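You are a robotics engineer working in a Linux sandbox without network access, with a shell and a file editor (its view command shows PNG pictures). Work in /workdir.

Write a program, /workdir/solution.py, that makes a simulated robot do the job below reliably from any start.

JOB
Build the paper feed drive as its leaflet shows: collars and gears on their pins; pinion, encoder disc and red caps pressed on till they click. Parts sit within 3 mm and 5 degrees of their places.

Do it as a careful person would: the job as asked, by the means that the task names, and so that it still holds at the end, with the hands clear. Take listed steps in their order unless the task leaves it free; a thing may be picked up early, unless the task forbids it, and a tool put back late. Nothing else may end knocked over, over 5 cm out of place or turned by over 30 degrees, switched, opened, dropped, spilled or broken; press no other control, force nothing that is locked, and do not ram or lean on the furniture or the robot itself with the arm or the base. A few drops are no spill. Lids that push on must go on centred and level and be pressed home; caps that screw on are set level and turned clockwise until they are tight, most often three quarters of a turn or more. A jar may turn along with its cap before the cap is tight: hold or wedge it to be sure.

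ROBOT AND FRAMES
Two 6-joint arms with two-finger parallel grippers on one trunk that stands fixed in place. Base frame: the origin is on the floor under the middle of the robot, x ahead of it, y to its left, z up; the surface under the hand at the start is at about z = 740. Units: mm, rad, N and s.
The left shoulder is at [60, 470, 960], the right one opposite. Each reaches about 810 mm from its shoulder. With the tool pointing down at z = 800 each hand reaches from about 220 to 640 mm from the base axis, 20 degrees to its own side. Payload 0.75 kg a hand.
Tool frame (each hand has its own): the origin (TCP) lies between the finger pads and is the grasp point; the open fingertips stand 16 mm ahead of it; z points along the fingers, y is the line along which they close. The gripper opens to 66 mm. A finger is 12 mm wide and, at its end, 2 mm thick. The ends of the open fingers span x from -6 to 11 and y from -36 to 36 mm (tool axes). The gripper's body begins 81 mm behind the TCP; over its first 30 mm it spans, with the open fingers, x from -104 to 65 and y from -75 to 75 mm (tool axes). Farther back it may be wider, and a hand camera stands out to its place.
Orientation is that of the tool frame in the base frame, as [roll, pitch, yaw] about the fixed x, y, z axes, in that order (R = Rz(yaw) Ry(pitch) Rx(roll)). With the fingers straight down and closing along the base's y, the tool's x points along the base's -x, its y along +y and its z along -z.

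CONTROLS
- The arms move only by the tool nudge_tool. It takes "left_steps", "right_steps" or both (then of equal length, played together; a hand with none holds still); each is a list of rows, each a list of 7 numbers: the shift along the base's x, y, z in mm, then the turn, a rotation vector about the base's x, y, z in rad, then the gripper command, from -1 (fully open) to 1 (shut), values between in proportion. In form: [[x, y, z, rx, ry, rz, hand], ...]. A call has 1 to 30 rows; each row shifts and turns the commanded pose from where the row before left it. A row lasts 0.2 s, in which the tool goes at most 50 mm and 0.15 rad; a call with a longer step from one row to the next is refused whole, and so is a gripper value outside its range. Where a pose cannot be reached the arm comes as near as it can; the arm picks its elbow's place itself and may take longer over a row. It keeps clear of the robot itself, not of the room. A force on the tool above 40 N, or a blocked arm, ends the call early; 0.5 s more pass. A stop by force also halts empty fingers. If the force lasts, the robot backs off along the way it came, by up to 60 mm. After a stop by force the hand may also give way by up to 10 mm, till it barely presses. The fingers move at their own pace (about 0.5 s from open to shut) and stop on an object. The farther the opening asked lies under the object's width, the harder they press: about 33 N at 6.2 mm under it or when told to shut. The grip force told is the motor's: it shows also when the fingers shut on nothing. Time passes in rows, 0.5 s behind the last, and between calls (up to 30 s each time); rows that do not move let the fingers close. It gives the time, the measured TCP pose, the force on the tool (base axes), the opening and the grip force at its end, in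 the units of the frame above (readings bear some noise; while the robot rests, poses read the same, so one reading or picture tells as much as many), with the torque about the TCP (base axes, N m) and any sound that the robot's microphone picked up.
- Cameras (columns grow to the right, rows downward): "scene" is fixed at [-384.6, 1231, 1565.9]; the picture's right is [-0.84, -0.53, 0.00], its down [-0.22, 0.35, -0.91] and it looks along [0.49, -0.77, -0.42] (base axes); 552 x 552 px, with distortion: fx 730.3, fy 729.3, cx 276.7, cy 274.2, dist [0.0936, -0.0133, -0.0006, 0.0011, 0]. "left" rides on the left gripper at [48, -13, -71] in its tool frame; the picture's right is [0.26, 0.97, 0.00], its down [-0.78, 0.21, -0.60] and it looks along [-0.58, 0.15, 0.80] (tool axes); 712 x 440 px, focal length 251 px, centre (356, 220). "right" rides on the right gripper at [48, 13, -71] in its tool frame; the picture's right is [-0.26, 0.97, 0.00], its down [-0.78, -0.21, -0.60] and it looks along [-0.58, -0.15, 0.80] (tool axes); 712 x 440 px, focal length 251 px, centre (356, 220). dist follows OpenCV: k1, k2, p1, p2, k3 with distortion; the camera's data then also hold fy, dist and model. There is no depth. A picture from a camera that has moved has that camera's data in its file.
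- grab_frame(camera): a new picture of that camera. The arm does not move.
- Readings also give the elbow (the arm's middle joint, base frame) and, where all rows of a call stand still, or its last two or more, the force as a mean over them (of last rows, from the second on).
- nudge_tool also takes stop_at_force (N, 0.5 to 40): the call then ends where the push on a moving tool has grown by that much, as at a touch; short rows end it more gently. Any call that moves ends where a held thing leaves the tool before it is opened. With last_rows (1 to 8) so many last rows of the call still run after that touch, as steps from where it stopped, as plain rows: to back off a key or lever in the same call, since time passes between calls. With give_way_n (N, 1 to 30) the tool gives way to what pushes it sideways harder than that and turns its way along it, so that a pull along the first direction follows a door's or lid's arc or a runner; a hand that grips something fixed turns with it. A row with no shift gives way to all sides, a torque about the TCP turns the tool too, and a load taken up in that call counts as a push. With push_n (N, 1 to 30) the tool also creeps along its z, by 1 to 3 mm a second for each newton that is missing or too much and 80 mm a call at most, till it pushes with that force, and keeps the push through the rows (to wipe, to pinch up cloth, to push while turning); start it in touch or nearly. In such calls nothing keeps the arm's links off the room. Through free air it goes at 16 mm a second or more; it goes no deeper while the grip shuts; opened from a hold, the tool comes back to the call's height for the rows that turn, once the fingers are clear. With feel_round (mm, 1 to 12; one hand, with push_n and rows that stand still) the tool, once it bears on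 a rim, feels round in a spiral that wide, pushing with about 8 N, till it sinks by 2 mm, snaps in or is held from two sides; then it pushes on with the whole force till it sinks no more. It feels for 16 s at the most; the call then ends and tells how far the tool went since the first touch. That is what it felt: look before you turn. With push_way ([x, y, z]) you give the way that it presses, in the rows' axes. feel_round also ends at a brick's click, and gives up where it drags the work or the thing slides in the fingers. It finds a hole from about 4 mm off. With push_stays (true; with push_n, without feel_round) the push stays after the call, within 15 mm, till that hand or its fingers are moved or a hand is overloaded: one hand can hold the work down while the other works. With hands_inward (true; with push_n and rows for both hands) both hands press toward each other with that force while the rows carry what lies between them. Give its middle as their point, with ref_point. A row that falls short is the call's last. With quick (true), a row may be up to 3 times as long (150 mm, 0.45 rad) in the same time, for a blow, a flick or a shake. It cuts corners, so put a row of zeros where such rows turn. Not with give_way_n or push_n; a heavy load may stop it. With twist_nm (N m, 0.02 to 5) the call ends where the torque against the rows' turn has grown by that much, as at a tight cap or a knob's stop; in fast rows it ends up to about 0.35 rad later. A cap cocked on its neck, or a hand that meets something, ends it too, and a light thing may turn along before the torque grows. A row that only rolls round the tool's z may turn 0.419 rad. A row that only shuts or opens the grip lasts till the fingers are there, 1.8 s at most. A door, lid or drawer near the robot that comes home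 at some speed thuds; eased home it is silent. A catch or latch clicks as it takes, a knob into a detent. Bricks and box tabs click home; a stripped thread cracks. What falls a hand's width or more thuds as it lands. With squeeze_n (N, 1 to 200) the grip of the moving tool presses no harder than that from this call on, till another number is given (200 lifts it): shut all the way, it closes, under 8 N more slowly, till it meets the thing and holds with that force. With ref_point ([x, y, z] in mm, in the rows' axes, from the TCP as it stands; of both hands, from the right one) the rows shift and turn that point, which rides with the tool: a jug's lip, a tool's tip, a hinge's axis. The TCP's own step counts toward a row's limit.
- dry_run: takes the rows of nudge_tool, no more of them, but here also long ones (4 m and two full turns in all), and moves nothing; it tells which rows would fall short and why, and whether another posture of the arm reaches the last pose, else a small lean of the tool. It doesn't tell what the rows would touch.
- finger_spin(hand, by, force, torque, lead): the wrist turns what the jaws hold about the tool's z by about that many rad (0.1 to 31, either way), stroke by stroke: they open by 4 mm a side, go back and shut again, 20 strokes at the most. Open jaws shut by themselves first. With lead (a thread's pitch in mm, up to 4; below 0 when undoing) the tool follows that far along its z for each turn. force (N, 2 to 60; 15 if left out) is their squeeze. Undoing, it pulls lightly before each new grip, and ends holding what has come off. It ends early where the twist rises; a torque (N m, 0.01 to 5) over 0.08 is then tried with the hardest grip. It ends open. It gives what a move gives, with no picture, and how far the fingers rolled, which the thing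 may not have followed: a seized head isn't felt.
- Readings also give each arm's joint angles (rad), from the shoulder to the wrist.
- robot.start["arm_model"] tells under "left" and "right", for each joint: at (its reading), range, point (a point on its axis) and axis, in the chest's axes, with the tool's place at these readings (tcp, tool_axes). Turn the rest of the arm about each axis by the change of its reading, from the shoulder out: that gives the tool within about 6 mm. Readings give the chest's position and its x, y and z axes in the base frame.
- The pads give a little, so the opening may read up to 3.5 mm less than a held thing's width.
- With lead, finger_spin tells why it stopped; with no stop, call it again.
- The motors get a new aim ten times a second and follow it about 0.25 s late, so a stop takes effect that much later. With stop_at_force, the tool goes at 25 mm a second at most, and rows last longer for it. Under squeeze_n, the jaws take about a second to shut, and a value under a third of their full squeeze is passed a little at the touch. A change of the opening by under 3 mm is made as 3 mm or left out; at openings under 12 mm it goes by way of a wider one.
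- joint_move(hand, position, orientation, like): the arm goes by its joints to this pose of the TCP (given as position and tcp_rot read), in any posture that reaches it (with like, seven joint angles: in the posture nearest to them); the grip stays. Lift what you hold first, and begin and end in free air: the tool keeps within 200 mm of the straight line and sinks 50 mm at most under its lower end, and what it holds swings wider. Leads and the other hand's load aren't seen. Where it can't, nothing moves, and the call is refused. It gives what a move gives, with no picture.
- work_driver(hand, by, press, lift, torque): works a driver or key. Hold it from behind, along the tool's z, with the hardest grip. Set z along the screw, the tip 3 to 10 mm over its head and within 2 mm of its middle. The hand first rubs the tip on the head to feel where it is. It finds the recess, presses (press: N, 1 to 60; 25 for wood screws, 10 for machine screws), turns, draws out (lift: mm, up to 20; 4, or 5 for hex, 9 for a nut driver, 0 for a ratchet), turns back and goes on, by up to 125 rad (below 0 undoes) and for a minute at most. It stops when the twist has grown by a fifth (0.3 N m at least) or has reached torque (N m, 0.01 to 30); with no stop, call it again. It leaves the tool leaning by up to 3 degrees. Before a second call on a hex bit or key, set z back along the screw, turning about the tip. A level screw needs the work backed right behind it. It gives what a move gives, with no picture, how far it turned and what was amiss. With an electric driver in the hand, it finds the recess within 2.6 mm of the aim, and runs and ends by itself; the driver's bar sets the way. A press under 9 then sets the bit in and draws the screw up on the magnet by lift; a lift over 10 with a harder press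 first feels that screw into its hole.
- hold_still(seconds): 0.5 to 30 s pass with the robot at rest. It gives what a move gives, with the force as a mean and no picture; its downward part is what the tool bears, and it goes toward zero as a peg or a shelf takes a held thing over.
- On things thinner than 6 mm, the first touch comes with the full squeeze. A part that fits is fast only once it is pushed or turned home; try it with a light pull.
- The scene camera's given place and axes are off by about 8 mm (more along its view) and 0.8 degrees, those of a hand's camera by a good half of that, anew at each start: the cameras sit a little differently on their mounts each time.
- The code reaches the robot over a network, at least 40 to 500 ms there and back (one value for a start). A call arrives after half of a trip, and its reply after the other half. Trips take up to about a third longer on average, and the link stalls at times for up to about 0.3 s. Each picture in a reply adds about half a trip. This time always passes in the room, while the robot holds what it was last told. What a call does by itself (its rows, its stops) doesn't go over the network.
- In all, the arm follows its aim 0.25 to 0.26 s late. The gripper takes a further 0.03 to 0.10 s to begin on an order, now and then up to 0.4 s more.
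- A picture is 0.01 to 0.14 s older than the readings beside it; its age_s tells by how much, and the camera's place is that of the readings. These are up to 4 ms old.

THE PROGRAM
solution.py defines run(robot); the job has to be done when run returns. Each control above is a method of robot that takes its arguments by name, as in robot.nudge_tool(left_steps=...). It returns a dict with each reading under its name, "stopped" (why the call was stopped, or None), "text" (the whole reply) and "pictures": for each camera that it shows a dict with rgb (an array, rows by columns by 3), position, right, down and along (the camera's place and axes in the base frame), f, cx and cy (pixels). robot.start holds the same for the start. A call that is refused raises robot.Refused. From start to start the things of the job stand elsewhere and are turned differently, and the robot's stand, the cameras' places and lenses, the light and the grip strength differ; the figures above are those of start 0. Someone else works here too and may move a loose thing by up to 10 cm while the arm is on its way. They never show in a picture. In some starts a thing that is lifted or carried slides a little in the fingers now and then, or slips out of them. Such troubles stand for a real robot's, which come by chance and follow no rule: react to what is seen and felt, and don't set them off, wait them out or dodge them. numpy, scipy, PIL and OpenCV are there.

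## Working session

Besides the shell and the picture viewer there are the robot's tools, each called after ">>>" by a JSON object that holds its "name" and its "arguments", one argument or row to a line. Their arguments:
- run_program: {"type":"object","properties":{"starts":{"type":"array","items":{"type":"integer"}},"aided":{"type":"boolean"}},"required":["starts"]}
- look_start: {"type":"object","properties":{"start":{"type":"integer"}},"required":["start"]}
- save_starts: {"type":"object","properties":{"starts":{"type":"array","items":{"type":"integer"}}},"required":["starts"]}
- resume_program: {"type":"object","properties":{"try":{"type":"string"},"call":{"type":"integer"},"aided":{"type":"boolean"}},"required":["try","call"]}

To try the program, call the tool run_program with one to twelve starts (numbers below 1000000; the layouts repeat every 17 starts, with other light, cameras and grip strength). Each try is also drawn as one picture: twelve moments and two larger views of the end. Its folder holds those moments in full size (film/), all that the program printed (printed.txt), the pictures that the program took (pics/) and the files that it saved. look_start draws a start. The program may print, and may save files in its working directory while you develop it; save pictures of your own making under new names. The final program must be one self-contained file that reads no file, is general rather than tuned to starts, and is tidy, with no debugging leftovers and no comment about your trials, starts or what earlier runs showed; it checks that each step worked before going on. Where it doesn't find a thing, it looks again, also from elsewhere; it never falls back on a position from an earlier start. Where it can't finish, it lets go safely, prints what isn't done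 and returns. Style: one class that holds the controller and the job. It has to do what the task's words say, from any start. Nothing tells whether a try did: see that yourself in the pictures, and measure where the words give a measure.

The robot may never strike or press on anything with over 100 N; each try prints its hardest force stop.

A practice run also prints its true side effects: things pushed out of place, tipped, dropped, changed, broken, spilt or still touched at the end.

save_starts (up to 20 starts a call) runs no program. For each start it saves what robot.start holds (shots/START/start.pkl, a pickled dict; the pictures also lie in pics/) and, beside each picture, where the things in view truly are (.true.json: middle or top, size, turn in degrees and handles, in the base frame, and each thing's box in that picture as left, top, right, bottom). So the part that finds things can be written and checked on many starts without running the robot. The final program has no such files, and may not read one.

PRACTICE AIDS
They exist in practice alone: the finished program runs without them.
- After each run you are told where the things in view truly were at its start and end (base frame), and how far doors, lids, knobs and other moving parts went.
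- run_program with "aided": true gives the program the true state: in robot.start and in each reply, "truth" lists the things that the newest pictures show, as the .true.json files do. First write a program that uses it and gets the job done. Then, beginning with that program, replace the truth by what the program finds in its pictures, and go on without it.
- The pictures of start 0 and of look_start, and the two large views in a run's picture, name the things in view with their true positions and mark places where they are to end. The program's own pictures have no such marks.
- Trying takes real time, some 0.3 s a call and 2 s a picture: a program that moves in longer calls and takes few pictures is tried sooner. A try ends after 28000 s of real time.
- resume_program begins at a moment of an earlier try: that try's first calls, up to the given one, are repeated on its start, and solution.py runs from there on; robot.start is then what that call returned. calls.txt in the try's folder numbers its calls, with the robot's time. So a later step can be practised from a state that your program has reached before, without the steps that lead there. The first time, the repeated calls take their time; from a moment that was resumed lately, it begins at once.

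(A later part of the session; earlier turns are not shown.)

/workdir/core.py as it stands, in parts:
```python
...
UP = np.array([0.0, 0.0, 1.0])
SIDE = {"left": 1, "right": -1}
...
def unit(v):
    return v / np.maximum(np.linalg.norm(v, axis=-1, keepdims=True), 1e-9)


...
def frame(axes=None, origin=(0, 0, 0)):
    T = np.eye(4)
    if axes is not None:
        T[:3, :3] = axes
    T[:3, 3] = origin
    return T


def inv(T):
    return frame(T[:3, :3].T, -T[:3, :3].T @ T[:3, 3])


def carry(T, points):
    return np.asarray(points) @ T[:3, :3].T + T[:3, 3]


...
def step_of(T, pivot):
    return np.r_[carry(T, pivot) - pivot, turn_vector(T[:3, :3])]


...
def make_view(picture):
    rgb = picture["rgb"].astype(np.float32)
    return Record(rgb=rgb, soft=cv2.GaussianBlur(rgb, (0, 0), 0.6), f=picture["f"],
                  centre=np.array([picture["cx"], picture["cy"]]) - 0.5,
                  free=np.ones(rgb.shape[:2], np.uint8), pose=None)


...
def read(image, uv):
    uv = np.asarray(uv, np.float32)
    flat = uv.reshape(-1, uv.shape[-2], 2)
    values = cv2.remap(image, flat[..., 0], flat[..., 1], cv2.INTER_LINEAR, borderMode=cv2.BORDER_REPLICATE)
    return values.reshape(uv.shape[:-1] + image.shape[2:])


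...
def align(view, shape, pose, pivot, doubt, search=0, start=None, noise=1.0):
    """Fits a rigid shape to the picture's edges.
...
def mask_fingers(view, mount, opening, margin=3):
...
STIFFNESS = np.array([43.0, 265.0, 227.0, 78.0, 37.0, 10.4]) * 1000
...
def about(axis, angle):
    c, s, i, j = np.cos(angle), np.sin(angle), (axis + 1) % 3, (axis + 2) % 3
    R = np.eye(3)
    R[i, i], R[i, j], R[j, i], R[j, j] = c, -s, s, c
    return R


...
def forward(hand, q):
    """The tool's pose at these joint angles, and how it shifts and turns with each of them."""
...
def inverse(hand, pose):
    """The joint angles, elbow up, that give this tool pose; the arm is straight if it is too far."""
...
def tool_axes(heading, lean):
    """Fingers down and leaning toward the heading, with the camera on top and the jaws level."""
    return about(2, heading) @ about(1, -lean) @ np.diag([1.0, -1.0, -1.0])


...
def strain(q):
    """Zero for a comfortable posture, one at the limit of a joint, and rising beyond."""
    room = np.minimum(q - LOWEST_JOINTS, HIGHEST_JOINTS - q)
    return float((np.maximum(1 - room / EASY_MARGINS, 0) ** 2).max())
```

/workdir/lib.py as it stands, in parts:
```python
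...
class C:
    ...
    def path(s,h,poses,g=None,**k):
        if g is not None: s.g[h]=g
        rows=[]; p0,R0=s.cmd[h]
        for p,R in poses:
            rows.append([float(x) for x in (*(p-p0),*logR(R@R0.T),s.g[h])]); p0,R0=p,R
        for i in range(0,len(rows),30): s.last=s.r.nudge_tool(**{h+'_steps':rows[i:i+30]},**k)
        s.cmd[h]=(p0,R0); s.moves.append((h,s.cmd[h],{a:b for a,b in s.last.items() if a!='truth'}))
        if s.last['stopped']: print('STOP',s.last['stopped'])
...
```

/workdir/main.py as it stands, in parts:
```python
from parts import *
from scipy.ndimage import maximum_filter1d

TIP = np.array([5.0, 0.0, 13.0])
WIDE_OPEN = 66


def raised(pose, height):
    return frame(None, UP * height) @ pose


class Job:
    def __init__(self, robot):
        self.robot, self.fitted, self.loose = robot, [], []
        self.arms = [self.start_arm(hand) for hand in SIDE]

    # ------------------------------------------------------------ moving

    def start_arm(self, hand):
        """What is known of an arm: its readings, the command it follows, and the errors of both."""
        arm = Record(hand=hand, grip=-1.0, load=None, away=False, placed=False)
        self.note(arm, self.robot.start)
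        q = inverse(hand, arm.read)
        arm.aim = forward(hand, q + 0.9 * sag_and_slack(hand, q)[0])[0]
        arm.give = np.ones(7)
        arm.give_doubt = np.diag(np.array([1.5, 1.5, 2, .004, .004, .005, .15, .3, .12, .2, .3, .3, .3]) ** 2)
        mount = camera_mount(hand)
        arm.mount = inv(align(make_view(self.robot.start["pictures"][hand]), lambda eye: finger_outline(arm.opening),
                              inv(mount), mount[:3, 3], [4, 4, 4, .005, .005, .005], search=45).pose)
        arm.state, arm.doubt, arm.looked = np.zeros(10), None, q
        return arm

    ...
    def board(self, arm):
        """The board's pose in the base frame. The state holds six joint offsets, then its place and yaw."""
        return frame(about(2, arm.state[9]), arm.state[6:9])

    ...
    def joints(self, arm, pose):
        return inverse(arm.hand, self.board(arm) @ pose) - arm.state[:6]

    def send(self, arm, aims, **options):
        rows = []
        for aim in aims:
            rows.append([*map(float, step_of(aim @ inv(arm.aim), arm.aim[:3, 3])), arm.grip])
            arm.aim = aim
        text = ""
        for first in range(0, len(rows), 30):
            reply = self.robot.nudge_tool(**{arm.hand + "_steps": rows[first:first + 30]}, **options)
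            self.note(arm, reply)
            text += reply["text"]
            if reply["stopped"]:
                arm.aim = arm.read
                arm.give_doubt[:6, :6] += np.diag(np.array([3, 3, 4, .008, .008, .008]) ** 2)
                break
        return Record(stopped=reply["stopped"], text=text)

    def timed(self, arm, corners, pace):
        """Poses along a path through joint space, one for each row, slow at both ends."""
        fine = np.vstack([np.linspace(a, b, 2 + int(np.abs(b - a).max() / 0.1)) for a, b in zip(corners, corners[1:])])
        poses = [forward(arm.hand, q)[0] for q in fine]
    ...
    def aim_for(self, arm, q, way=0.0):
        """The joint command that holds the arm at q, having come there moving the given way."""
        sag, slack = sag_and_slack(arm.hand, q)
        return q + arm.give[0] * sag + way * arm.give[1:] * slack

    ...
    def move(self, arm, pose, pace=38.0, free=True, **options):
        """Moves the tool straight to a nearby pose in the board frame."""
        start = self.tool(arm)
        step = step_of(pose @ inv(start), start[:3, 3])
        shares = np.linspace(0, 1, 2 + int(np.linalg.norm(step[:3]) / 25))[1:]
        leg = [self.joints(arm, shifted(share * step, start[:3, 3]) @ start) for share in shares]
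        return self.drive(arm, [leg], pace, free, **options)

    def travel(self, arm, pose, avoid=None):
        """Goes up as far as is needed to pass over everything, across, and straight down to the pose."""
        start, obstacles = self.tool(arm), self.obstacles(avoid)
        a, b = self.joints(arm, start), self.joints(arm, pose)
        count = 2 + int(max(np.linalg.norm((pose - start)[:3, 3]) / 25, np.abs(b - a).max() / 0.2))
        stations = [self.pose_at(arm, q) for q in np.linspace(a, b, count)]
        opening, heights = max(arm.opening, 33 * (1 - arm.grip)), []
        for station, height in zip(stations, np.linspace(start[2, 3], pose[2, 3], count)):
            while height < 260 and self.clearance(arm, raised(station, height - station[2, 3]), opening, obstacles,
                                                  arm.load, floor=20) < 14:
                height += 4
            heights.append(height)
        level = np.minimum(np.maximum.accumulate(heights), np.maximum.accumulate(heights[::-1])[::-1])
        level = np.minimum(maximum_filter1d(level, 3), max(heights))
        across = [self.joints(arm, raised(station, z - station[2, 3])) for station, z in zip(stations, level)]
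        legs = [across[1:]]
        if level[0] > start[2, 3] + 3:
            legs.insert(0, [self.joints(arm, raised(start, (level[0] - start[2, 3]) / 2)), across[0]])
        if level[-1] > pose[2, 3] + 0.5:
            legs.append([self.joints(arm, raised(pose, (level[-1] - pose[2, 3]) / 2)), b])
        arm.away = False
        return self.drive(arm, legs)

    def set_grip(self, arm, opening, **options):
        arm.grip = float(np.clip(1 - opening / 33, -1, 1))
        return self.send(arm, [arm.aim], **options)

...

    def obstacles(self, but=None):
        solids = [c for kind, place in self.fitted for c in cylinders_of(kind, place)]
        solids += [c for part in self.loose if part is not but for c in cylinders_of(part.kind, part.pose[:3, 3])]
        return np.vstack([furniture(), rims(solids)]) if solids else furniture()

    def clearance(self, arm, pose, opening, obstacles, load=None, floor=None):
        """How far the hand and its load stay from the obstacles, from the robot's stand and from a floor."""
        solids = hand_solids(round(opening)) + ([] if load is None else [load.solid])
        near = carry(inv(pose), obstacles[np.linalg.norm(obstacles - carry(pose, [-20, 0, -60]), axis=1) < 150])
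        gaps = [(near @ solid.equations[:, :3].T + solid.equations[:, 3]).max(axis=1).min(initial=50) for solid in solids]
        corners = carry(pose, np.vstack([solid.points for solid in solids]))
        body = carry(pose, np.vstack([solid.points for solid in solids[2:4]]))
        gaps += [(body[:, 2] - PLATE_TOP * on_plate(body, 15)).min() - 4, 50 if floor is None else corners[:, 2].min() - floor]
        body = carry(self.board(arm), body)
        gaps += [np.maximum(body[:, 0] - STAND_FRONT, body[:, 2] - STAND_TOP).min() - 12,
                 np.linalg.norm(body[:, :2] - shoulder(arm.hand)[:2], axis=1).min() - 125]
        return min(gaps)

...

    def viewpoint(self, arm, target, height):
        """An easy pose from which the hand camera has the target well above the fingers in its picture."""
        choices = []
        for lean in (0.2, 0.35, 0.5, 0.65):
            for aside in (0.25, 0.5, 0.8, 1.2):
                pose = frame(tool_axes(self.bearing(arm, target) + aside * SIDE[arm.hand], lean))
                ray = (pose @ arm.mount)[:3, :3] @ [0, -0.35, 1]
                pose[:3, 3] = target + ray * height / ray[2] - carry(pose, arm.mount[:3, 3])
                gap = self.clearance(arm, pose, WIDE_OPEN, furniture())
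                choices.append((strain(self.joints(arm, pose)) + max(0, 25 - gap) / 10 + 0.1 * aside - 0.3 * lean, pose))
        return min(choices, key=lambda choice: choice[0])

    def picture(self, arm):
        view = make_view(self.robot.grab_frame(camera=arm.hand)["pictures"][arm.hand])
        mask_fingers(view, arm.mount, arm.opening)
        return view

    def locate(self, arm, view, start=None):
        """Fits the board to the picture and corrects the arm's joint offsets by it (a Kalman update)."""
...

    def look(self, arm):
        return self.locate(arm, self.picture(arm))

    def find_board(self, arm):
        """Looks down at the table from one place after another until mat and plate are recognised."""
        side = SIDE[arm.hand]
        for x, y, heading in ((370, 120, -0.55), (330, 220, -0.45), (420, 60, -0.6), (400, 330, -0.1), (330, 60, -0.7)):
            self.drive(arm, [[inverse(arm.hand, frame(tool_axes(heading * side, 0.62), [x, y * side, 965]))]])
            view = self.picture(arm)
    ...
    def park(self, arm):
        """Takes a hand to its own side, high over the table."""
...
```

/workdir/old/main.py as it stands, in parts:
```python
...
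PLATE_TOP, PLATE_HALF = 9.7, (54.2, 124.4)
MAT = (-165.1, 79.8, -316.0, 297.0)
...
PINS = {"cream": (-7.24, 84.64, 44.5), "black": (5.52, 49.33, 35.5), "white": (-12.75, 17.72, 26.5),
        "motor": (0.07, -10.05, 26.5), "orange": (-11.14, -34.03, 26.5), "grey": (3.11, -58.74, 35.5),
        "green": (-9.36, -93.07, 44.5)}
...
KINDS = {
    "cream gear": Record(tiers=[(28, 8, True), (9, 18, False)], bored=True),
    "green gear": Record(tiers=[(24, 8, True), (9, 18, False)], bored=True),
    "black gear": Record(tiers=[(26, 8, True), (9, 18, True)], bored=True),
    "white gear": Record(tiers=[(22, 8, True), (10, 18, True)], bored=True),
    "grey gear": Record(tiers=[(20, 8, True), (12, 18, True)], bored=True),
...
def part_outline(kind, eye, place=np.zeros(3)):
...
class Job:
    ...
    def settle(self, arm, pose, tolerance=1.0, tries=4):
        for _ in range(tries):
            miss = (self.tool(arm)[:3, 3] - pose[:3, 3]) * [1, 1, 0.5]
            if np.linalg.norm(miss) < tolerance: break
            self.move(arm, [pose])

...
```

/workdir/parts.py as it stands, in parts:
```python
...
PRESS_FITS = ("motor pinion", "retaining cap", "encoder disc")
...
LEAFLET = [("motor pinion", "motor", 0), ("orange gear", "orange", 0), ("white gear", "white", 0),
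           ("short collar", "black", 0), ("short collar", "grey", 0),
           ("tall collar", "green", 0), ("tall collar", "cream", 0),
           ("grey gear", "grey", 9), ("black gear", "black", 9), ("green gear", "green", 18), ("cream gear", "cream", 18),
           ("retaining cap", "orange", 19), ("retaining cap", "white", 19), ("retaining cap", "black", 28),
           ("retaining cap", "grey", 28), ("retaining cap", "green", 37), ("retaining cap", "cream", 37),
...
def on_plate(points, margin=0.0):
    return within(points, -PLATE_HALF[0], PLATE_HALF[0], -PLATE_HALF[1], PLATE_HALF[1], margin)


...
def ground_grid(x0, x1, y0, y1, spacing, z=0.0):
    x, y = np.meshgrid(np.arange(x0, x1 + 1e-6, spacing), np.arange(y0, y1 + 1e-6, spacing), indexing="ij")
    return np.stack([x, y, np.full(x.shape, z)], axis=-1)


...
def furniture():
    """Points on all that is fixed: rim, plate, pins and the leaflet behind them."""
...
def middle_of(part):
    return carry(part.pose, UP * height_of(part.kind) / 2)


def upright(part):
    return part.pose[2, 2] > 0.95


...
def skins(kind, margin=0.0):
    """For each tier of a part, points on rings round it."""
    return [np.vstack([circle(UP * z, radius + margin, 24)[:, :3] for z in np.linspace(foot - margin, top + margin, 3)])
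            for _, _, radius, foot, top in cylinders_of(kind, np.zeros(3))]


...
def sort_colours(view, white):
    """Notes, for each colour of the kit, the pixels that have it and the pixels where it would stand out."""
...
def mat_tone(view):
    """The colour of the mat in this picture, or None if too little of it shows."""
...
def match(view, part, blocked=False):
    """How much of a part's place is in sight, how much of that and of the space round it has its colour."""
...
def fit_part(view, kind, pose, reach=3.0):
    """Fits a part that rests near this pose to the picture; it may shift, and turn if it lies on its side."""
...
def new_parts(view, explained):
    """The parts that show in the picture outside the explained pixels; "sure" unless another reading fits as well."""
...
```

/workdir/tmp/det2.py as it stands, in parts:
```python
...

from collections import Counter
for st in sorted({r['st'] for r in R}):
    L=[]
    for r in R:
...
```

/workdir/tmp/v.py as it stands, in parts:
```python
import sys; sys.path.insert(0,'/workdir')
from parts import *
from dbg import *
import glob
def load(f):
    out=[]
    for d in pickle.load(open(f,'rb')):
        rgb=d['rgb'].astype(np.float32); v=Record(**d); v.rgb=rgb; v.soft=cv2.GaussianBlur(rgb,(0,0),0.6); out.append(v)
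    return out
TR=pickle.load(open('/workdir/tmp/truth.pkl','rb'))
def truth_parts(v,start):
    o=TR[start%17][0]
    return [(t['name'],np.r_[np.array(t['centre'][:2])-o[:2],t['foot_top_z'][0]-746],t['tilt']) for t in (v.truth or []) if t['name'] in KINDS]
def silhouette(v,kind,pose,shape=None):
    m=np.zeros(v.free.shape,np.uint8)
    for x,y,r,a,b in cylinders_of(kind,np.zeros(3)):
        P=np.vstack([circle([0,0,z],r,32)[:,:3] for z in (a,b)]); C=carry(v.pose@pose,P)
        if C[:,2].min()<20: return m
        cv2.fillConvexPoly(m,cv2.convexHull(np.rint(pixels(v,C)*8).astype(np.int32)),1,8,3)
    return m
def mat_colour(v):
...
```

```bash
cd /workdir && python3 - <<'E'
s=open('main.py').read()
s=s.replace('''TIP = np.array([5.0, 0.0, 13.0])
WIDE_OPEN = 66


def raised(pose, height):
    return frame(None, UP * height) @ pose
''','''WIDE_OPEN = 66
LEANS = (0.47, 0.33, 0.56, 0.18, 0.63)
STATIONS = [(-70, 40), (-110, 190), (10, 200), (-110, 320), (30, 330)]


def raised(pose, height):
    return frame(None, UP * height) @ pose


def grip_width(kind):
    return 2 * KINDS[kind].tiers[-1][0] - 1.2


def hold_of(kind, lean):
    """The pose in the tool frame of an upright part that is taken with this lean."""
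    axes = tool_axes(0.0, lean).T
    return frame(axes, [5.0 - 2.0 * np.clip(lean / 0.4, -1, 1), 0, 13] - axes[:, 2] * KINDS[kind].grip)


def points_of(part):
    return carry(part.pose, np.vstack(skins(part.kind)))
''')
s=s.replace("from scipy.ndimage import maximum_filter1d","from collections import Counter\nfrom scipy.ndimage import maximum_filter1d")
s=s.replace("load=None, away=False, placed=False)","load=None, away=False, white=np.zeros(3))")
old=s[s.index("    def obstacles("):s.index("    def clearance(")]
s=s.replace(old,'''    def obstacles(self, but=None):
        return np.vstack([furniture()] + [points_of(part) for part in self.fitted + self.loose if part is not but])

''')
s=s.replace("def travel(self, arm, pose, avoid=None):","def travel(self, arm, pose):").replace("self.obstacles(avoid)","self.obstacles()")
old=s[s.index("    def viewpoint("):s.index("    def picture(")]
s=s.replace(old,'''    def viewpoint(self, arm, target, height, slant=0.0):
        """An easy pose from which the hand camera has the target well above the fingers in its picture."""
        choices = []
        for lean, aside, sideways in product((0.2, 0.35, 0.5, 0.65), (0.25, 0.5, 0.8, 1.2), {slant, -slant}):
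            pose = frame(tool_axes(self.bearing(arm, target) + aside * SIDE[arm.hand], lean))
            ray = (pose @ arm.mount)[:3, :3] @ [sideways, -0.4, 1]
            pose[:3, 3] = target + ray * height / ray[2] - carry(pose, arm.mount[:3, 3])
            gap = self.clearance(arm, pose, WIDE_OPEN, furniture(), floor=15)
            choices.append((strain(self.joints(arm, pose)) + max(0, 25 - gap) / 10 + 0.1 * aside - 0.3 * lean, pose))
        return min(choices, key=lambda choice: choice[0])

''')
s=s.replace("from collections import Counter\n","from collections import Counter\nfrom itertools import product\n")
s=s.replace('''    def set_grip(self''','''    def settle(self, arm, pose, tolerance):
        """Moves to a nearby pose, again and again until the tool lies closely above or on it."""
        for _ in range(4):
            self.move(arm, pose, pace=12)
            if np.linalg.norm((self.tool(arm) - pose)[:3, 3] * [1, 1, 0.5]) < tolerance:
                break

    def set_grip(self''')
s=s.replace('''                arm.give_doubt[:6, :6] += np.diag(np.array([3, 3, 4, .008, .008, .008]) ** 2)
                break
''','''                arm.give_doubt[:6, :6] += np.diag(np.array([3, 3, 4, .008, .008, .008]) ** 2)
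                break
        if arm.load is not None and arm.opening < 5:
            kind, arm.load = arm.load.kind, None
            self.last_seen = self.tool(arm)[:3, 3]
            raise RuntimeError(f"the {kind} slipped out of the fingers")
''')
s=s.replace("self.robot, self.fitted, self.loose = robot, [], []","self.robot, self.fitted, self.loose, self.last_seen = robot, [], [], None")
s=s.replace('''    def look(self, arm):
        return self.locate(arm, self.picture(arm))
''','''    def look(self, arm):
        view = self.locate(arm, self.picture(arm))
        mat = mat_tone(view)
        if mat is not None:
            arm.white = mat - [0, 0.36, 0]
        sort_colours(view, arm.white)
        return view
''')
s+='''
    def call_on(self, arm):
        """Gives one arm the table to itself."""
        for other in self.arms:
            if other is not arm:
                self.park(other)
        if arm.doubt is None:
            self.find_board(arm)
            self.scan(arm, self.look(arm))

    # ------------------------------------------------------------ finding the parts

    def scan(self, arm, view):
        """Brings the list of loose parts up to date with a picture."""
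        things = self.loose + self.fitted
        if arm.load is not None:
            things = things + [Record(kind=arm.load.kind, pose=self.tool(arm) @ arm.load.pose)]
        masks = [silhouette(view, thing, 2.0) for thing in things]
        layers, explained, kept = np.sum(masks, axis=0), view.free == 0, []
        for part, mask in zip(self.loose, masks):
            seen = match(view, part, layers > mask) if mask.any() else None
            if seen and seen.seen > 0.6 and seen.fill < 0.3:
                self.last_seen = middle_of(part)
            else:
                kept.append(part)
                explained |= mask & part.sure
        for mask in masks[len(self.loose):]:
            explained |= mask
        for part in new_parts(view, explained):
            kept = [other for other in kept if np.linalg.norm(middle_of(other) - middle_of(part)) > 12] + [part]
        self.loose = kept

    def missing(self):
        needed = Counter(kind for kind, _, _ in LEAFLET[len(self.fitted):])
        return needed - Counter(part.kind for part in self.loose if part.sure)

    def look_at(self, target, height, slant=0.0):
        """Looks at a place with the hand that has it easiest; one that is at work already is preferred."""
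        choices = [(*self.viewpoint(arm, target, height, slant), arm) for arm in self.arms if arm.doubt is not None]
        _, pose, arm = min(choices, key=lambda choice: choice[0] + 0.7 * choice[2].away)
        self.call_on(arm)
        arm.grip = -1.0
        self.travel(arm, pose)
        view = self.look(arm)
        self.scan(arm, view)
        return view

    def look_closer(self):
        """Takes a close look from the side at each part that could be taken for another."""
        for slant in (0.6, 0.85):
            for part in [part for part in self.loose if not part.sure]:
                if self.missing() and any(part is other for other in self.loose):
                    self.look_at(middle_of(part), 150, slant)

    def survey(self, height, slant=0.0):
        """Looks over the mat and round it, first where a part was last seen, until none is missing."""
        spots = [np.array([x, y * side, 0.0]) for side in (-1, 1) for x, y in STATIONS[::side]]
        if self.last_seen is not None:
            near = self.last_seen * [1, 1, 0]
            spots = [near] + sorted(spots, key=lambda spot: np.linalg.norm(spot - near))
        for spot in spots:
            if not self.missing():
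                break
            if spot[1] > 0 and self.arms[0].doubt is None:
                self.call_on(self.arms[0])
            self.look_at(spot, height, slant)
            if not self.missing() - Counter(part.kind for part in self.loose if not part.sure):
                self.look_closer()
        self.look_closer()

    # ------------------------------------------------------------ planning

    def best_pose(self, arm, hold, place, opening, obstacles):
        """The easiest tool pose that has a part, held in this way, upright at a place; a cost over 1 is too high."""
        near = obstacles[np.linalg.norm(obstacles - place, axis=1) < 190]
        bearing, best = self.bearing(arm, place), (99.0, None)
        for aside in sorted(np.arange(-2.4, 2.5, 0.13), key=lambda aside: abs(aside - 0.4)):
            pose = frame(about(2, bearing + aside * SIDE[arm.hand]), place) @ inv(hold)
            cost = 0.1 * abs(aside - 0.4) + 0.35 * (aside < 0)
            if cost < best[0]:
                cost += 0.7 * max(strain(self.joints(arm, raised(pose, z))) for z in (0, 50))
            if cost < best[0]:
                cost += 0.03 * max(0.0, 5.5 - self.clearance(arm, pose, opening, near)) ** 2
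            if cost < best[0]:
                best = cost, pose
        return best

    def ways(self, kind, place, opening, obstacles, among=None):
        """For each arm and lean that can hold a part at a place: the cost and the tool's pose."""
        found = {}
        for index, lean in among or product(range(len(self.arms)), LEANS):
            cost, pose = self.best_pose(self.arms[index], hold_of(kind, lean), place, opening, obstacles)
            if cost < 1:
                found[index, lean] = Record(cost=cost + 0.4 * abs(lean - LEANS[0]), pose=pose)
        return found

    def ways_to_take(self, part, among=None):
        return self.ways(part.kind, part.pose[:3, 3], grip_width(part.kind) + 10, self.obstacles(part), among)

    def free_spots(self, part):
        """Places on the mat with room for a part, the roomiest first."""
        spots = ground_grid(MAT[0] + 20, MAT[1] - 20, MAT[2] + 20, MAT[3] - 20, 8).reshape(-1, 3)
        spots = spots[~on_plate(spots)]
        room = cKDTree(self.obstacles(part)[:, :2]).query(spots[:, :2])[0]
        for other in self.loose:
            room[np.linalg.norm(spots - middle_of(other) * [1, 1, 0], axis=1) < 25] *= other is part
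        chosen = []
        for index in np.argsort(-room):
            if room[index] > KINDS[part.kind].tiers[0][0] + 7 and all(np.linalg.norm(spots[index] - spot) > 35 for spot in chosen):
                chosen.append(spots[index])
        return chosen

    def plan(self, kind, seat):
        """Which part to take, with which arm and pose, and the spot to set it down at if the pin is out of reach."""
        depth = UP * (0 if kind in PRESS_FITS else 6 * (seat[2] < 15))
        at_pin = self.ways(kind, seat + depth, grip_width(kind) + 7, self.obstacles())
        parts = [part for part in self.loose if part.kind == kind and part.sure and upright(part)]
        plans = [Record(cost=way.cost + at_pin[key].cost + 0.15 * self.arms[key[0]].away, arm=self.arms[key[0]],
                        part=part, pose=way.pose, spot=None)
                 for part in parts for key, way in self.ways_to_take(part, at_pin).items()] if at_pin else []
        for part in parts if at_pin and not plans else []:
            taking, obstacles = self.ways_to_take(part), self.obstacles(part)
            for spot in sorted(self.free_spots(part), key=lambda spot: abs(spot[1] - seat[1]))[:12] if taking else []:
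                onward = self.ways(kind, spot, grip_width(kind) + 14, obstacles, at_pin)
                for key, way in self.ways(kind, spot, grip_width(kind) + 14, obstacles, taking).items() if onward else []:
                    cost = way.cost + taking[key].cost + min(onward[k].cost + at_pin[k].cost for k in onward)
                    plans.append(Record(cost=cost, arm=self.arms[key[0]], part=part, pose=taking[key].pose, spot=spot))
            if plans:
                break
        return min(plans, key=lambda plan: plan.cost, default=None)

    # ------------------------------------------------------------ handling

    def take(self, arm, part, pose):
        """Closes in on a part, looking twice on the way, and grips it."""
        kind, width, place = part.kind, grip_width(part.kind), middle_of(part)
        roomy = self.clearance(arm, pose, width + 15, self.obstacles(part)) > 3.5
        self.call_on(arm)
        arm.grip = 1 - (width + (15 if roomy else 10)) / 33
        self.travel(arm, raised(pose, 42))
        for height in (16, 2.5):
            view = self.look(arm)
            self.scan(arm, view)
            seen = fit_part(view, kind, part.pose)
            if seen.score < 0.55 or not any(part is other for other in self.loose):
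                part.sure, self.last_seen = False, place
                raise RuntimeError(f"the {kind} is no longer where it was")
            pose, part.pose = seen.pose @ inv(part.pose) @ pose, seen.pose
            if self.clearance(arm, pose, arm.opening, self.obstacles(part)) < 0:
                raise RuntimeError(f"there is no room to take the {kind} this way")
            self.settle(arm, raised(pose, height), 1.2 + 0.15 * height)
        self.move(arm, pose, pace=8, free=False)
        self.set_grip(arm, 0)
        if abs(arm.opening - width) > 3:
            part.sure, self.last_seen = False, place
            raise RuntimeError(f"the fingers did not close on the {kind}")
        tool = self.tool(arm)
        spin = np.arctan2(tool[0, 1], -tool[1, 1]) * upright(part)
        arm.load = Record(kind=kind, pose=inv(tool) @ (frame(about(2, spin), part.pose[:3, 3]) if upright(part) else part.pose))
        self.loose = [other for other in self.loose if other is not part]
        self.fit_load(arm, self.look(arm), [2, 2, .5, .003, .003])

    def fit_load(self, arm, view, doubt):
        """Measures how the part sits between the fingers."""
        load = arm.load
        fit = align(view, lambda eye: part_outline(load.kind, eye), inv(arm.mount) @ load.pose,
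                    UP * (KINDS[load.kind].grip + 4), [*doubt, 1e-4], search=10, noise=1.5)
        if fit.support > 0.3:
            load.pose = arm.mount @ fit.pose
        load.solid = ConvexHull(points_of(load))
        return fit

    def load_at(self, arm):
        return carry(self.tool(arm), arm.load.pose[:3, 3])

    def holding(self, arm, place, like):
        """The tool pose, turned like another one, that has the held part upright at a place."""
        axes = like[:3, :3] @ arm.load.pose[:3, :3]
        return frame(about(2, np.arctan2(axes[1, 0], axes[0, 0])), place) @ inv(arm.load.pose)

    def let_go(self, arm, room):
        """Opens the fingers, lifts them off, and looks back at the place from the side."""
        arm.load = None
        self.set_grip(arm, arm.opening + room)
        tool = self.tool(arm)
        self.move(arm, raised(tool, 12), pace=8, free=False)
        return tool

    def set_down(self, arm, spot):
        """Stands the held part on a free spot of the mat."""
        kind = arm.load.kind
        _, pose = self.best_pose(arm, arm.load.pose, spot, grip_width(kind) + 14, self.obstacles())
        self.travel(arm, raised(pose, 30))
        view = self.look(arm)
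        self.fit_load(arm, view, [1, 1, .5, .01, .01])
        self.scan(arm, view)
        pose = self.holding(arm, spot, pose)
        if self.clearance(arm, pose, arm.opening + 10, self.obstacles(), arm.load) < 2:
            raise RuntimeError(f"there is no room to set the {kind} down")
        self.settle(arm, raised(pose, 5), 2.5)
        self.move(arm, raised(pose, -2), pace=4, free=False)
        self.loose.append(Record(kind=kind, pose=frame(None, self.load_at(arm) * [1, 1, 0]), sure=True))
        self.move(arm, raised(self.let_go(arm, 10), 45))
        self.scan(arm, self.look(arm))

    def thread(self, arm, pin, pose):
        """Lowers the held part lightly onto a pin, from slightly different places until it goes on."""
        kind, top = arm.load.kind, np.array([*PINS[pin][:2], PLATE_TOP + PINS[pin][2] + 1.5])
        self.travel(arm, self.holding(arm, top + UP * 12, pose))
        outward = about(2, self.bearing(arm, top))
        for shift in ((-0.8, 0), (-1.2, 0), (-0.8, 0.9), (-0.8, -0.9), (-2.2, 0), (0.3, 0), (-1.5, 1.6), (-1.5, -1.6)):
            self.fit_load(arm, self.look(arm), [1, 1, .5, .01, .01])
            aim = self.holding(arm, top + outward[:, :2] @ shift, pose)
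            self.settle(arm, raised(aim, 3), 0.9)
            self.move(arm, raised(aim, -6), pace=4, free=False)
            if self.load_at(arm)[2] < top[2] - 2.5:
                return
            self.move(arm, raised(aim, 6), pace=12)
        raise RuntimeError(f"the {kind} would not go onto its pin")

    def lower(self, arm, seat, pose):
        """Slides the held part down its pin as far as the fingers have room."""
        obstacles, level = self.obstacles(), seat + UP
        while self.clearance(arm, self.holding(arm, level, pose), arm.opening + 7, obstacles) < 1.5 and level[2] < seat[2] + 15:
            level = level + 2 * UP
        for _ in range(3):
            self.move(arm, self.holding(arm, level, pose), pace=7, free=False)
            if self.load_at(arm)[2] < level[2] + 3:
                break

    def press(self, arm, seat, pose):
        """Pushes the held part down, harder and harder, and tells whether it clicked."""
        text = self.move(arm, self.holding(arm, seat, pose), pace=6, free=False).text
        for force in (8, 14, 20, 25, 30, 34):
            if "snap" in text or "click" in text:
                break
            q = self.joints(arm, self.holding(arm, [*seat[:2], self.load_at(arm)[2]], pose))
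            torque = -force * forward(arm.hand, q)[1][2]
            aim = self.aim_for(arm, q, np.clip(torque / 200, -1, 1)) + torque / STIFFNESS
            aims = self.timed(arm, [inverse(arm.hand, arm.aim), aim], 8)
            text += self.send(arm, aims + aims[-1:] * 2).text
        eased = self.aim_for(arm, inverse(arm.hand, arm.read))
        self.send(arm, self.timed(arm, [inverse(arm.hand, arm.aim), eased], 15))
        return "snap" in text or "click" in text

    def seated(self, view, part):
        """How high over its seat a part shows on its pin, or None if it does not show there."""
        fit = align(view, lambda eye: part_outline(part.kind, eye), view.pose @ part.pose, np.zeros(3),
                    [.3, .3, 5, .003, .003, 1e-4], search=12)
        view.check = fit
        return (inv(view.pose) @ fit.pose)[2, 3] - part.pose[2, 3] if fit.support > 0.33 else None

    def mount(self, arm, pin, seat):
        """Puts the held part on its pin and checks that it sits there."""
        kind = arm.load.kind
        depth = UP * (0 if kind in PRESS_FITS else 6 * (seat[2] < 15))
        _, pose = self.best_pose(arm, arm.load.pose, seat + depth, grip_width(kind) + 7, self.obstacles())
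        self.thread(arm, pin, pose)
        clicked = self.press(arm, seat, pose) if kind in PRESS_FITS else self.lower(arm, seat, pose)
        part = Record(kind=kind, pose=frame(None, seat))
        self.fitted.append(part)
        tool = self.let_go(arm, 7)
        self.travel(arm, frame(None, 45 * UP - 60 * unit(tool[:3, 2] * [1, 1, 0])) @ tool)
        view = self.look(arm)
        self.scan(arm, view)
        return self.seated(view, part), clicked

    def recover(self, arm):
        """Brings a hand into the free, empty, after something went wrong."""
        if arm.load is None and arm.grip > 0.9:
            self.set_grip(arm, arm.opening + 10)
        self.move(arm, raised(self.tool(arm), 30), pace=12, free=False)
        if arm.load is not None:
            spots = self.free_spots(arm.load)
            costs = [self.best_pose(arm, arm.load.pose, spot, arm.opening + 14, self.obstacles())[0]
                     + np.linalg.norm(spot) / 600 for spot in spots]
            self.set_down(arm, spots[int(np.argmin(costs))])

    # ------------------------------------------------------------ the job

    def build(self):
        for arm in self.arms:
            self.park(arm)
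        self.call_on(self.arms[1])
        self.survey(210)
        self.call_on(self.arms[0]) if self.arms[0].doubt is None else None
        for kind, pin, level in LEAFLET:
            seat, done = np.array([*PINS[pin][:2], PLATE_TOP + level]), len(self.fitted)
            for attempt in range(10):
                if self.missing():
                    self.survey(210 - 20 * (attempt % 3), 0.3 * (attempt % 2))
                plan = self.plan(kind, seat)
                if plan is None:
                    raise RuntimeError(f"no way to take the {kind} to its pin")
                try:
                    self.take(plan.arm, plan.part, plan.pose)
                    if plan.spot is None:
                        self.mount(plan.arm, pin, seat)
                    else:
                        self.set_down(plan.arm, plan.spot)
                except RuntimeError as trouble:
                    print(trouble)
                    self.recover(plan.arm)
                if len(self.fitted) > done:
                    break
            else:
                raise RuntimeError(f"the {kind} could not be fitted")
        for arm in self.arms:
            self.park(arm)
'''
s=s.replace("from scipy.ndimage import maximum_filter1d","from scipy.ndimage import maximum_filter1d\nfrom scipy.spatial import cKDTree")
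open('main.py','w').write(s)
E
cat > tmp/plan.py <<'E'
import sys; sys.path.insert(0,'/workdir/tmp')
from v import *
from main import *
import time
R=pickle.load(open('tmp/det.pkl','rb'))
def make(L):
    o,th=TR[L]; s=Job.__new__(Job); s.fitted=[]; s.last_seen=None
    s.arms=[Record(hand=h,state=np.r_[np.zeros(6),o,0],away=True,doubt=1,load=None) for h in SIDE]
    s.loose=[Record(kind=t['name'],pose=frame(None,[t['centre'][0]-o[0],t['centre'][1]-o[1],t['foot_top_z'][0]-746 if not t['tilt'] else -6]),sure=True) for t in th if t['name'] in KINDS]
    for r in R:
        if r['st']%17==L and r['sure'] and r['kind']=='retaining cap' and all(np.linalg.norm(r['c']-middle_of(p))>10 for p in s.loose): s.loose.append(Record(kind=r['kind'],pose=r['pose'],sure=True))
    return s
if __name__=='__main__':
  for L in map(int,sys.argv[1:]):
    s=make(L); out=[]; t0=time.time()
    for kind,pin,level in LEAFLET:
        seat=np.array([*PINS[pin][:2],PLATE_TOP+level]); txt=''
        for k in range(3):
            p=s.plan(kind,seat)
            if p is None: txt+='NONE' if any(q.kind==kind for q in s.loose) else '-'; break
            txt+=f"{p.arm.hand[0]}{np.arccos(-p.pose[2,2])*100:.0f}:{p.cost:.1f}"
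            for a in s.arms: a.away=a is not p.arm
            if p.spot is None: s.loose=[q for q in s.loose if q is not p.part]; break
            p.part.pose=frame(None,p.spot); txt+='>'
        s.fitted.append(Record(kind=kind,pose=frame(None,seat))); out.append(txt)
    print(L,TR[L][0][:2],f'{time.time()-t0:.0f}s',' '.join(out),flush=True)
E
export OMP_NUM_THREADS=1; python3 tmp/plan.py 0 1 2 3 4 5 6 7 8 > tmp/p1.txt 2>&1 & python3 tmp/plan.py 9 10 11 12 13 14 15 16 > tmp/p2.txt 2>&1; wait; cat tmp/p1.txt tmp/p2.txt
```

```text
0 [525. -20.] 5s l56:0.8 r47:0.2 r47:0.1 l47:0.5 l47:0.7>r47:0.8 l33:0.6>r47:0.2 l47:0.2 l47:0.2>r47:0.3 r56:0.1 r47:0.0 l47:0.2 l56:0.3 l47:0.2 l47:0.2 r47:0.3 r47:0.2 l47:0.3 l56:0.3
1 [525.  30.] 3s l47:0.6 r47:0.2 r63:0.2 l33:0.4 l56:0.5 r47:0.2 l47:0.3 l56:0.2 r47:0.1>l47:0.2 r47:0.2 l47:0.2 l47:0.1 l47:0.1 l47:0.1 l56:0.3 l63:0.3 l47:0.2 l47:0.2
2 [575.  30.] 4s l56:0.9 r56:0.3 r47:0.0>l47:0.2 l47:0.4 r63:1.0 l47:0.1>r47:0.2 l47:0.2 l47:0.6>r56:0.7 r47:0.1>l47:0.3 r47:0.2 l47:0.2 l56:0.3 l47:0.1 l47:0.2 r56:0.9 - - l47:0.5
3 [575.  80.] 5s l47:0.6 l63:0.4 r47:0.0>l47:0.2 l33:0.3 l56:0.6 l63:0.2 l47:0.1 l47:0.3 r47:0.1>l47:0.2 r56:0.2 l47:0.2 l47:0.1 l47:0.2 l18:0.4 r63:1.2 r56:0.4 r47:0.7>l47:0.3 l47:0.2
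4 [575. -20.] 4s r47:1.1 r47:0.1 r56:0.1 l56:0.8 r56:0.9 l47:0.1>r47:0.2 l47:0.2 l47:0.5>r47:0.6 r47:0.5>l56:0.7 r47:0.2 l47:0.2 r47:0.3 r56:0.4 l47:0.4 l47:0.2>r47:0.3 - - r63:1.0
5 [475. -20.] 3s l47:0.6 r47:0.2 r47:0.0 l33:0.8 l56:1.0 l63:0.5 l33:0.4 l56:0.1 r47:0.2 r47:0.1 l47:0.2 l47:0.2 l47:0.2 r47:0.3 r47:0.2 r18:0.3 l18:1.2 l47:0.3
6 [475.  30.] 3s l47:0.6 l47:0.2 r47:0.2 l47:0.3 l33:0.2 l47:0.1 l47:0.5 l47:0.1 r56:0.4 r47:0.0 l47:0.2 l47:0.1 l18:0.3 r56:0.4 r47:0.2 r33:0.6 l47:1.0 l47:0.2
7 [425.  80.] 4s l33:0.6 r47:0.4 r47:0.1 l47:0.4 l33:0.3 l47:0.3 l33:0.4 l47:0.1 l47:0.1 r47:0.2 l47:0.2 l33:0.2 l47:0.3 r63:0.6 r47:0.7 r33:0.8 l47:0.9 l47:0.4
8 [525.  30.] 4s l47:0.6 l47:0.2 r63:0.3 l33:0.5 l56:0.6 r47:0.2 l47:0.2 l56:0.2 r47:0.1>l47:0.2 r47:0.2 l47:0.2 l47:0.2 l33:0.3 l47:0.7 r47:0.3 r47:0.2 r47:0.2>l47:0.3 l47:0.2
9 [575.  80.] 6s l47:0.6 r47:0.2>l47:0.3 r47:0.0>l47:0.2 l18:1.1 l18:1.5>l56:0.5 l63:0.2 l47:0.1 l47:0.3 r47:0.1>l47:0.2 r56:0.2 l47:0.2 l47:0.1 l47:0.1 l47:0.2 l56:0.2 r56:0.4 r47:0.2>l47:0.3 l47:0.2
10 [475.  30.] 4s l47:0.6 r47:0.3 r47:0.0 l47:0.4 l18:1.2>l33:0.2 l47:0.5 l47:0.6 l47:0.0 r56:0.3 r47:0.0 l47:0.2 l47:0.2 l47:0.2 l33:0.3 r47:0.3 - - r47:0.2
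11 [575. -20.] 6s l47:1.0>r47:1.1 r47:0.0 r56:0.1 l56:0.8 l47:0.7>r47:0.8 l56:0.2>r47:0.2 l47:0.2 l47:0.5>r47:0.6 r47:0.5>l56:0.7 r47:0.2 l47:0.2 r47:0.3 r56:0.2 l47:0.4 r47:0.3 r47:0.1 l47:0.4 l47:0.5>r47:0.6
12 [575.  80.] 4s l47:0.6 l47:0.1 r47:0.0>l47:0.2 l33:0.4 l56:1.4 l63:0.2 l33:0.4 l47:0.2 r47:0.1>l47:0.2 r56:0.2 l47:0.2 l47:0.1 l47:0.1 l47:0.3 l56:0.7 - - l47:0.2
13 [425.  30.] 4s l18:0.6 l63:0.7 l18:0.3 l47:0.2 l33:0.3 l47:0.2 l47:0.9 l47:0.1 r47:0.3 r47:0.1 l47:0.2 l47:0.2 l33:0.2 l47:0.3 l47:0.4 r47:0.4 NONE l47:0.5
14 [575.  80.] 3s l33:1.0 r47:0.2>l47:0.3 r47:0.0>l47:0.2 l33:0.3 l56:0.6 l63:0.2 l47:0.0 l47:0.2 r47:0.1>l47:0.2 r56:0.3 l47:0.2 l47:0.1 l47:0.1 l47:0.1 l56:0.2 l63:0.3 l47:0.2 l47:0.2
15 [425.  30.] 3s r47:1.0 r47:0.1 r47:0.1 l47:0.3 l33:0.7 l47:0.2 l47:0.2 l47:0.1 r47:0.3 r47:0.1 l47:0.2 l47:0.2 l47:0.2 l47:0.6 l47:0.6 - - l47:0.3
16 [425. 130.] 5s l47:0.8 l47:0.5 r47:0.1>l47:0.2 l47:0.2 l33:0.8 l47:0.2 l33:0.4 l47:0.2 l47:0.5 l47:0.0 l47:0.1 l47:0.1 l18:0.3 l47:0.6 l47:0.6 l47:0.8 l47:1.0 l33:0.3
```

```bash
cd /workdir && cat > exp.py <<'E'
import sys,os; sys.path.insert(0,'/workdir')
from main import *
from dbg import canvas,show_fit,dots
import pickle,time,traceback
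np.set_printoptions(precision=2,suppress=True,linewidth=170)
class Exp(Job):
    n=0; time=0
    def say(s,*a): print(*a,file=s.f,flush=True)
    def __init__(s,robot):
        s.f=open('out.txt','w'); s.views=[]; super().__init__(robot)
    def picture(s,arm):
        r=s.robot.grab_frame(camera=arm.hand); v=make_view(r['pictures'][arm.hand]); mask_fingers(v,arm.mount,arm.opening); v.truth=r.get('truth'); s.n+=1; v.n=s.n; return v
    def locate(s,arm,v,start=None):
        super().locate(arm,v,start); s.say(f'   look#{v.n}',arm.hand[0],v.fit.count,round(v.fit.support,2),v.step[:3],np.degrees(v.step[3:]))
        d=dict(n=v.n,png=cv2.imencode('.png',v.rgb.astype(np.uint8))[1],f=v.f,centre=v.centre,pose=v.pose,truth=v.truth,hand=arm.hand,board=s.board(arm),mount=arm.mount,opening=arm.opening,q=inverse(arm.hand,arm.read),fitpose=v.fit.pose,
             white=arm.white,load=arm.load and (arm.load.kind,arm.load.pose),fitted=[(p.kind,p.pose) for p in s.fitted],loose=[(p.kind,p.pose,p.sure) for p in s.loose])
        with open('views.pk','ab') as f: pickle.dump(d,f)
        return v
    def learn(s,arm,goal,change,way,rows):
        m=forward(arm.hand,goal)[1]@(goal-inverse(arm.hand,arm.read)); super().learn(arm,goal,change,way,rows); s.say('      miss',arm.hand[0],rows,m[:3],m[3:]*1000)
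    def send(s,arm,aims,**k):
        r=super().send(arm,aims,**k); t=[l for l in r.text.split('\n') if l and not l.startswith(('left','right','chest','truth','time','head pan','stops so'))]
        if t or r.stopped: s.say('   | EVENT',r.stopped,t)
        return r
    def note(s,arm,r):
        super().note(arm,r); arm.force=np.array(r[arm.hand+'_force']); s.time=r['time']
        if r.get('stopped'): s.say('   | STOP',r['stopped'])
    def move(s,arm,pose,pace=38.,free=True,**k):
        r=super().move(arm,pose,pace,free,**k)
        if not free: s.say('      moved',(s.tool(arm)-pose)[:3,3],'F',arm.force,'load',s.load_at(arm) if arm.load else '')
        return r
    def scan(s,arm,v):
        old=list(s.loose); super().scan(arm,v)
        for p in old:
            if p.sure and not any(p is q for q in s.loose): s.say('    GONE',p.kind,middle_of(p))
        for p in s.loose:
            if not any(p is q for q in old): s.say('    new',p.kind,middle_of(p),'up' if upright(p) else 'LYING',p.sure,round(p.score,2),round(p.rival,2))
    def plan(s,kind,seat):
        p=super().plan(kind,seat)
        s.say(f'PLAN t={s.time:.0f}',kind,seat,p and (p.arm.hand,round(p.cost,2),middle_of(p.part),round(np.arccos(-p.pose[2,2]),2),s.joints(p.arm,p.pose),p.spot)); return p
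    def fit_load(s,arm,v,doubt):
        L=arm.load; old=L.pose; h=UP*(KINDS[L.kind].grip+4)
        g=align(v,lambda e:part_outline(L.kind,e),inv(arm.mount)@old,h,[2,1,2,.02,.12,1e-4],search=14,noise=1.5); e=step_of(inv(old)@arm.mount@g.pose,h)
        f=super().fit_load(arm,v,doubt); d=step_of(inv(old)@L.pose,h)
        s.say('    held',round(arm.opening,1),round(f.support,2),d[:3],np.degrees(d[3:5]),' free',round(g.support,2),e[:3],np.degrees(e[3:5]),'at',carry(L.pose,UP*KINDS[L.kind].grip)); return f
    def seated(s,v,part):
        r=super().seated(v,part); s.say('    SEATED',part.kind,r and round(r,1),round(v.check.support,2),v.check.count); return r
    def thread(s,arm,pin,pose):
        s.say('  thread',pin,s.joints(arm,pose),'gap',round(s.clearance(arm,pose,arm.opening+7,s.obstacles()),1)); super().thread(arm,pin,pose); s.say('  threaded')
    def press(s,arm,seat,pose):
        r=super().press(arm,seat,pose); s.say('  PRESSED',r,s.load_at(arm)-seat); return r
    def recover(s,arm):
        s.say('TROUBLE',sys.exc_info()[1]); super().recover(arm)
def run(robot):
    s=Exp(robot)
    try: s.build()
    except Exception: s.say(traceback.format_exc()); print('FAILED',sys.exc_info()[1])
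    s.say('END',s.time,len(s.fitted)); print('END',s.time,len(s.fitted))
E
cat > solution.py <<'E'
import sys; sys.path.insert(0,'/workdir')
from exp import *
E
```

```text
(no output)
```

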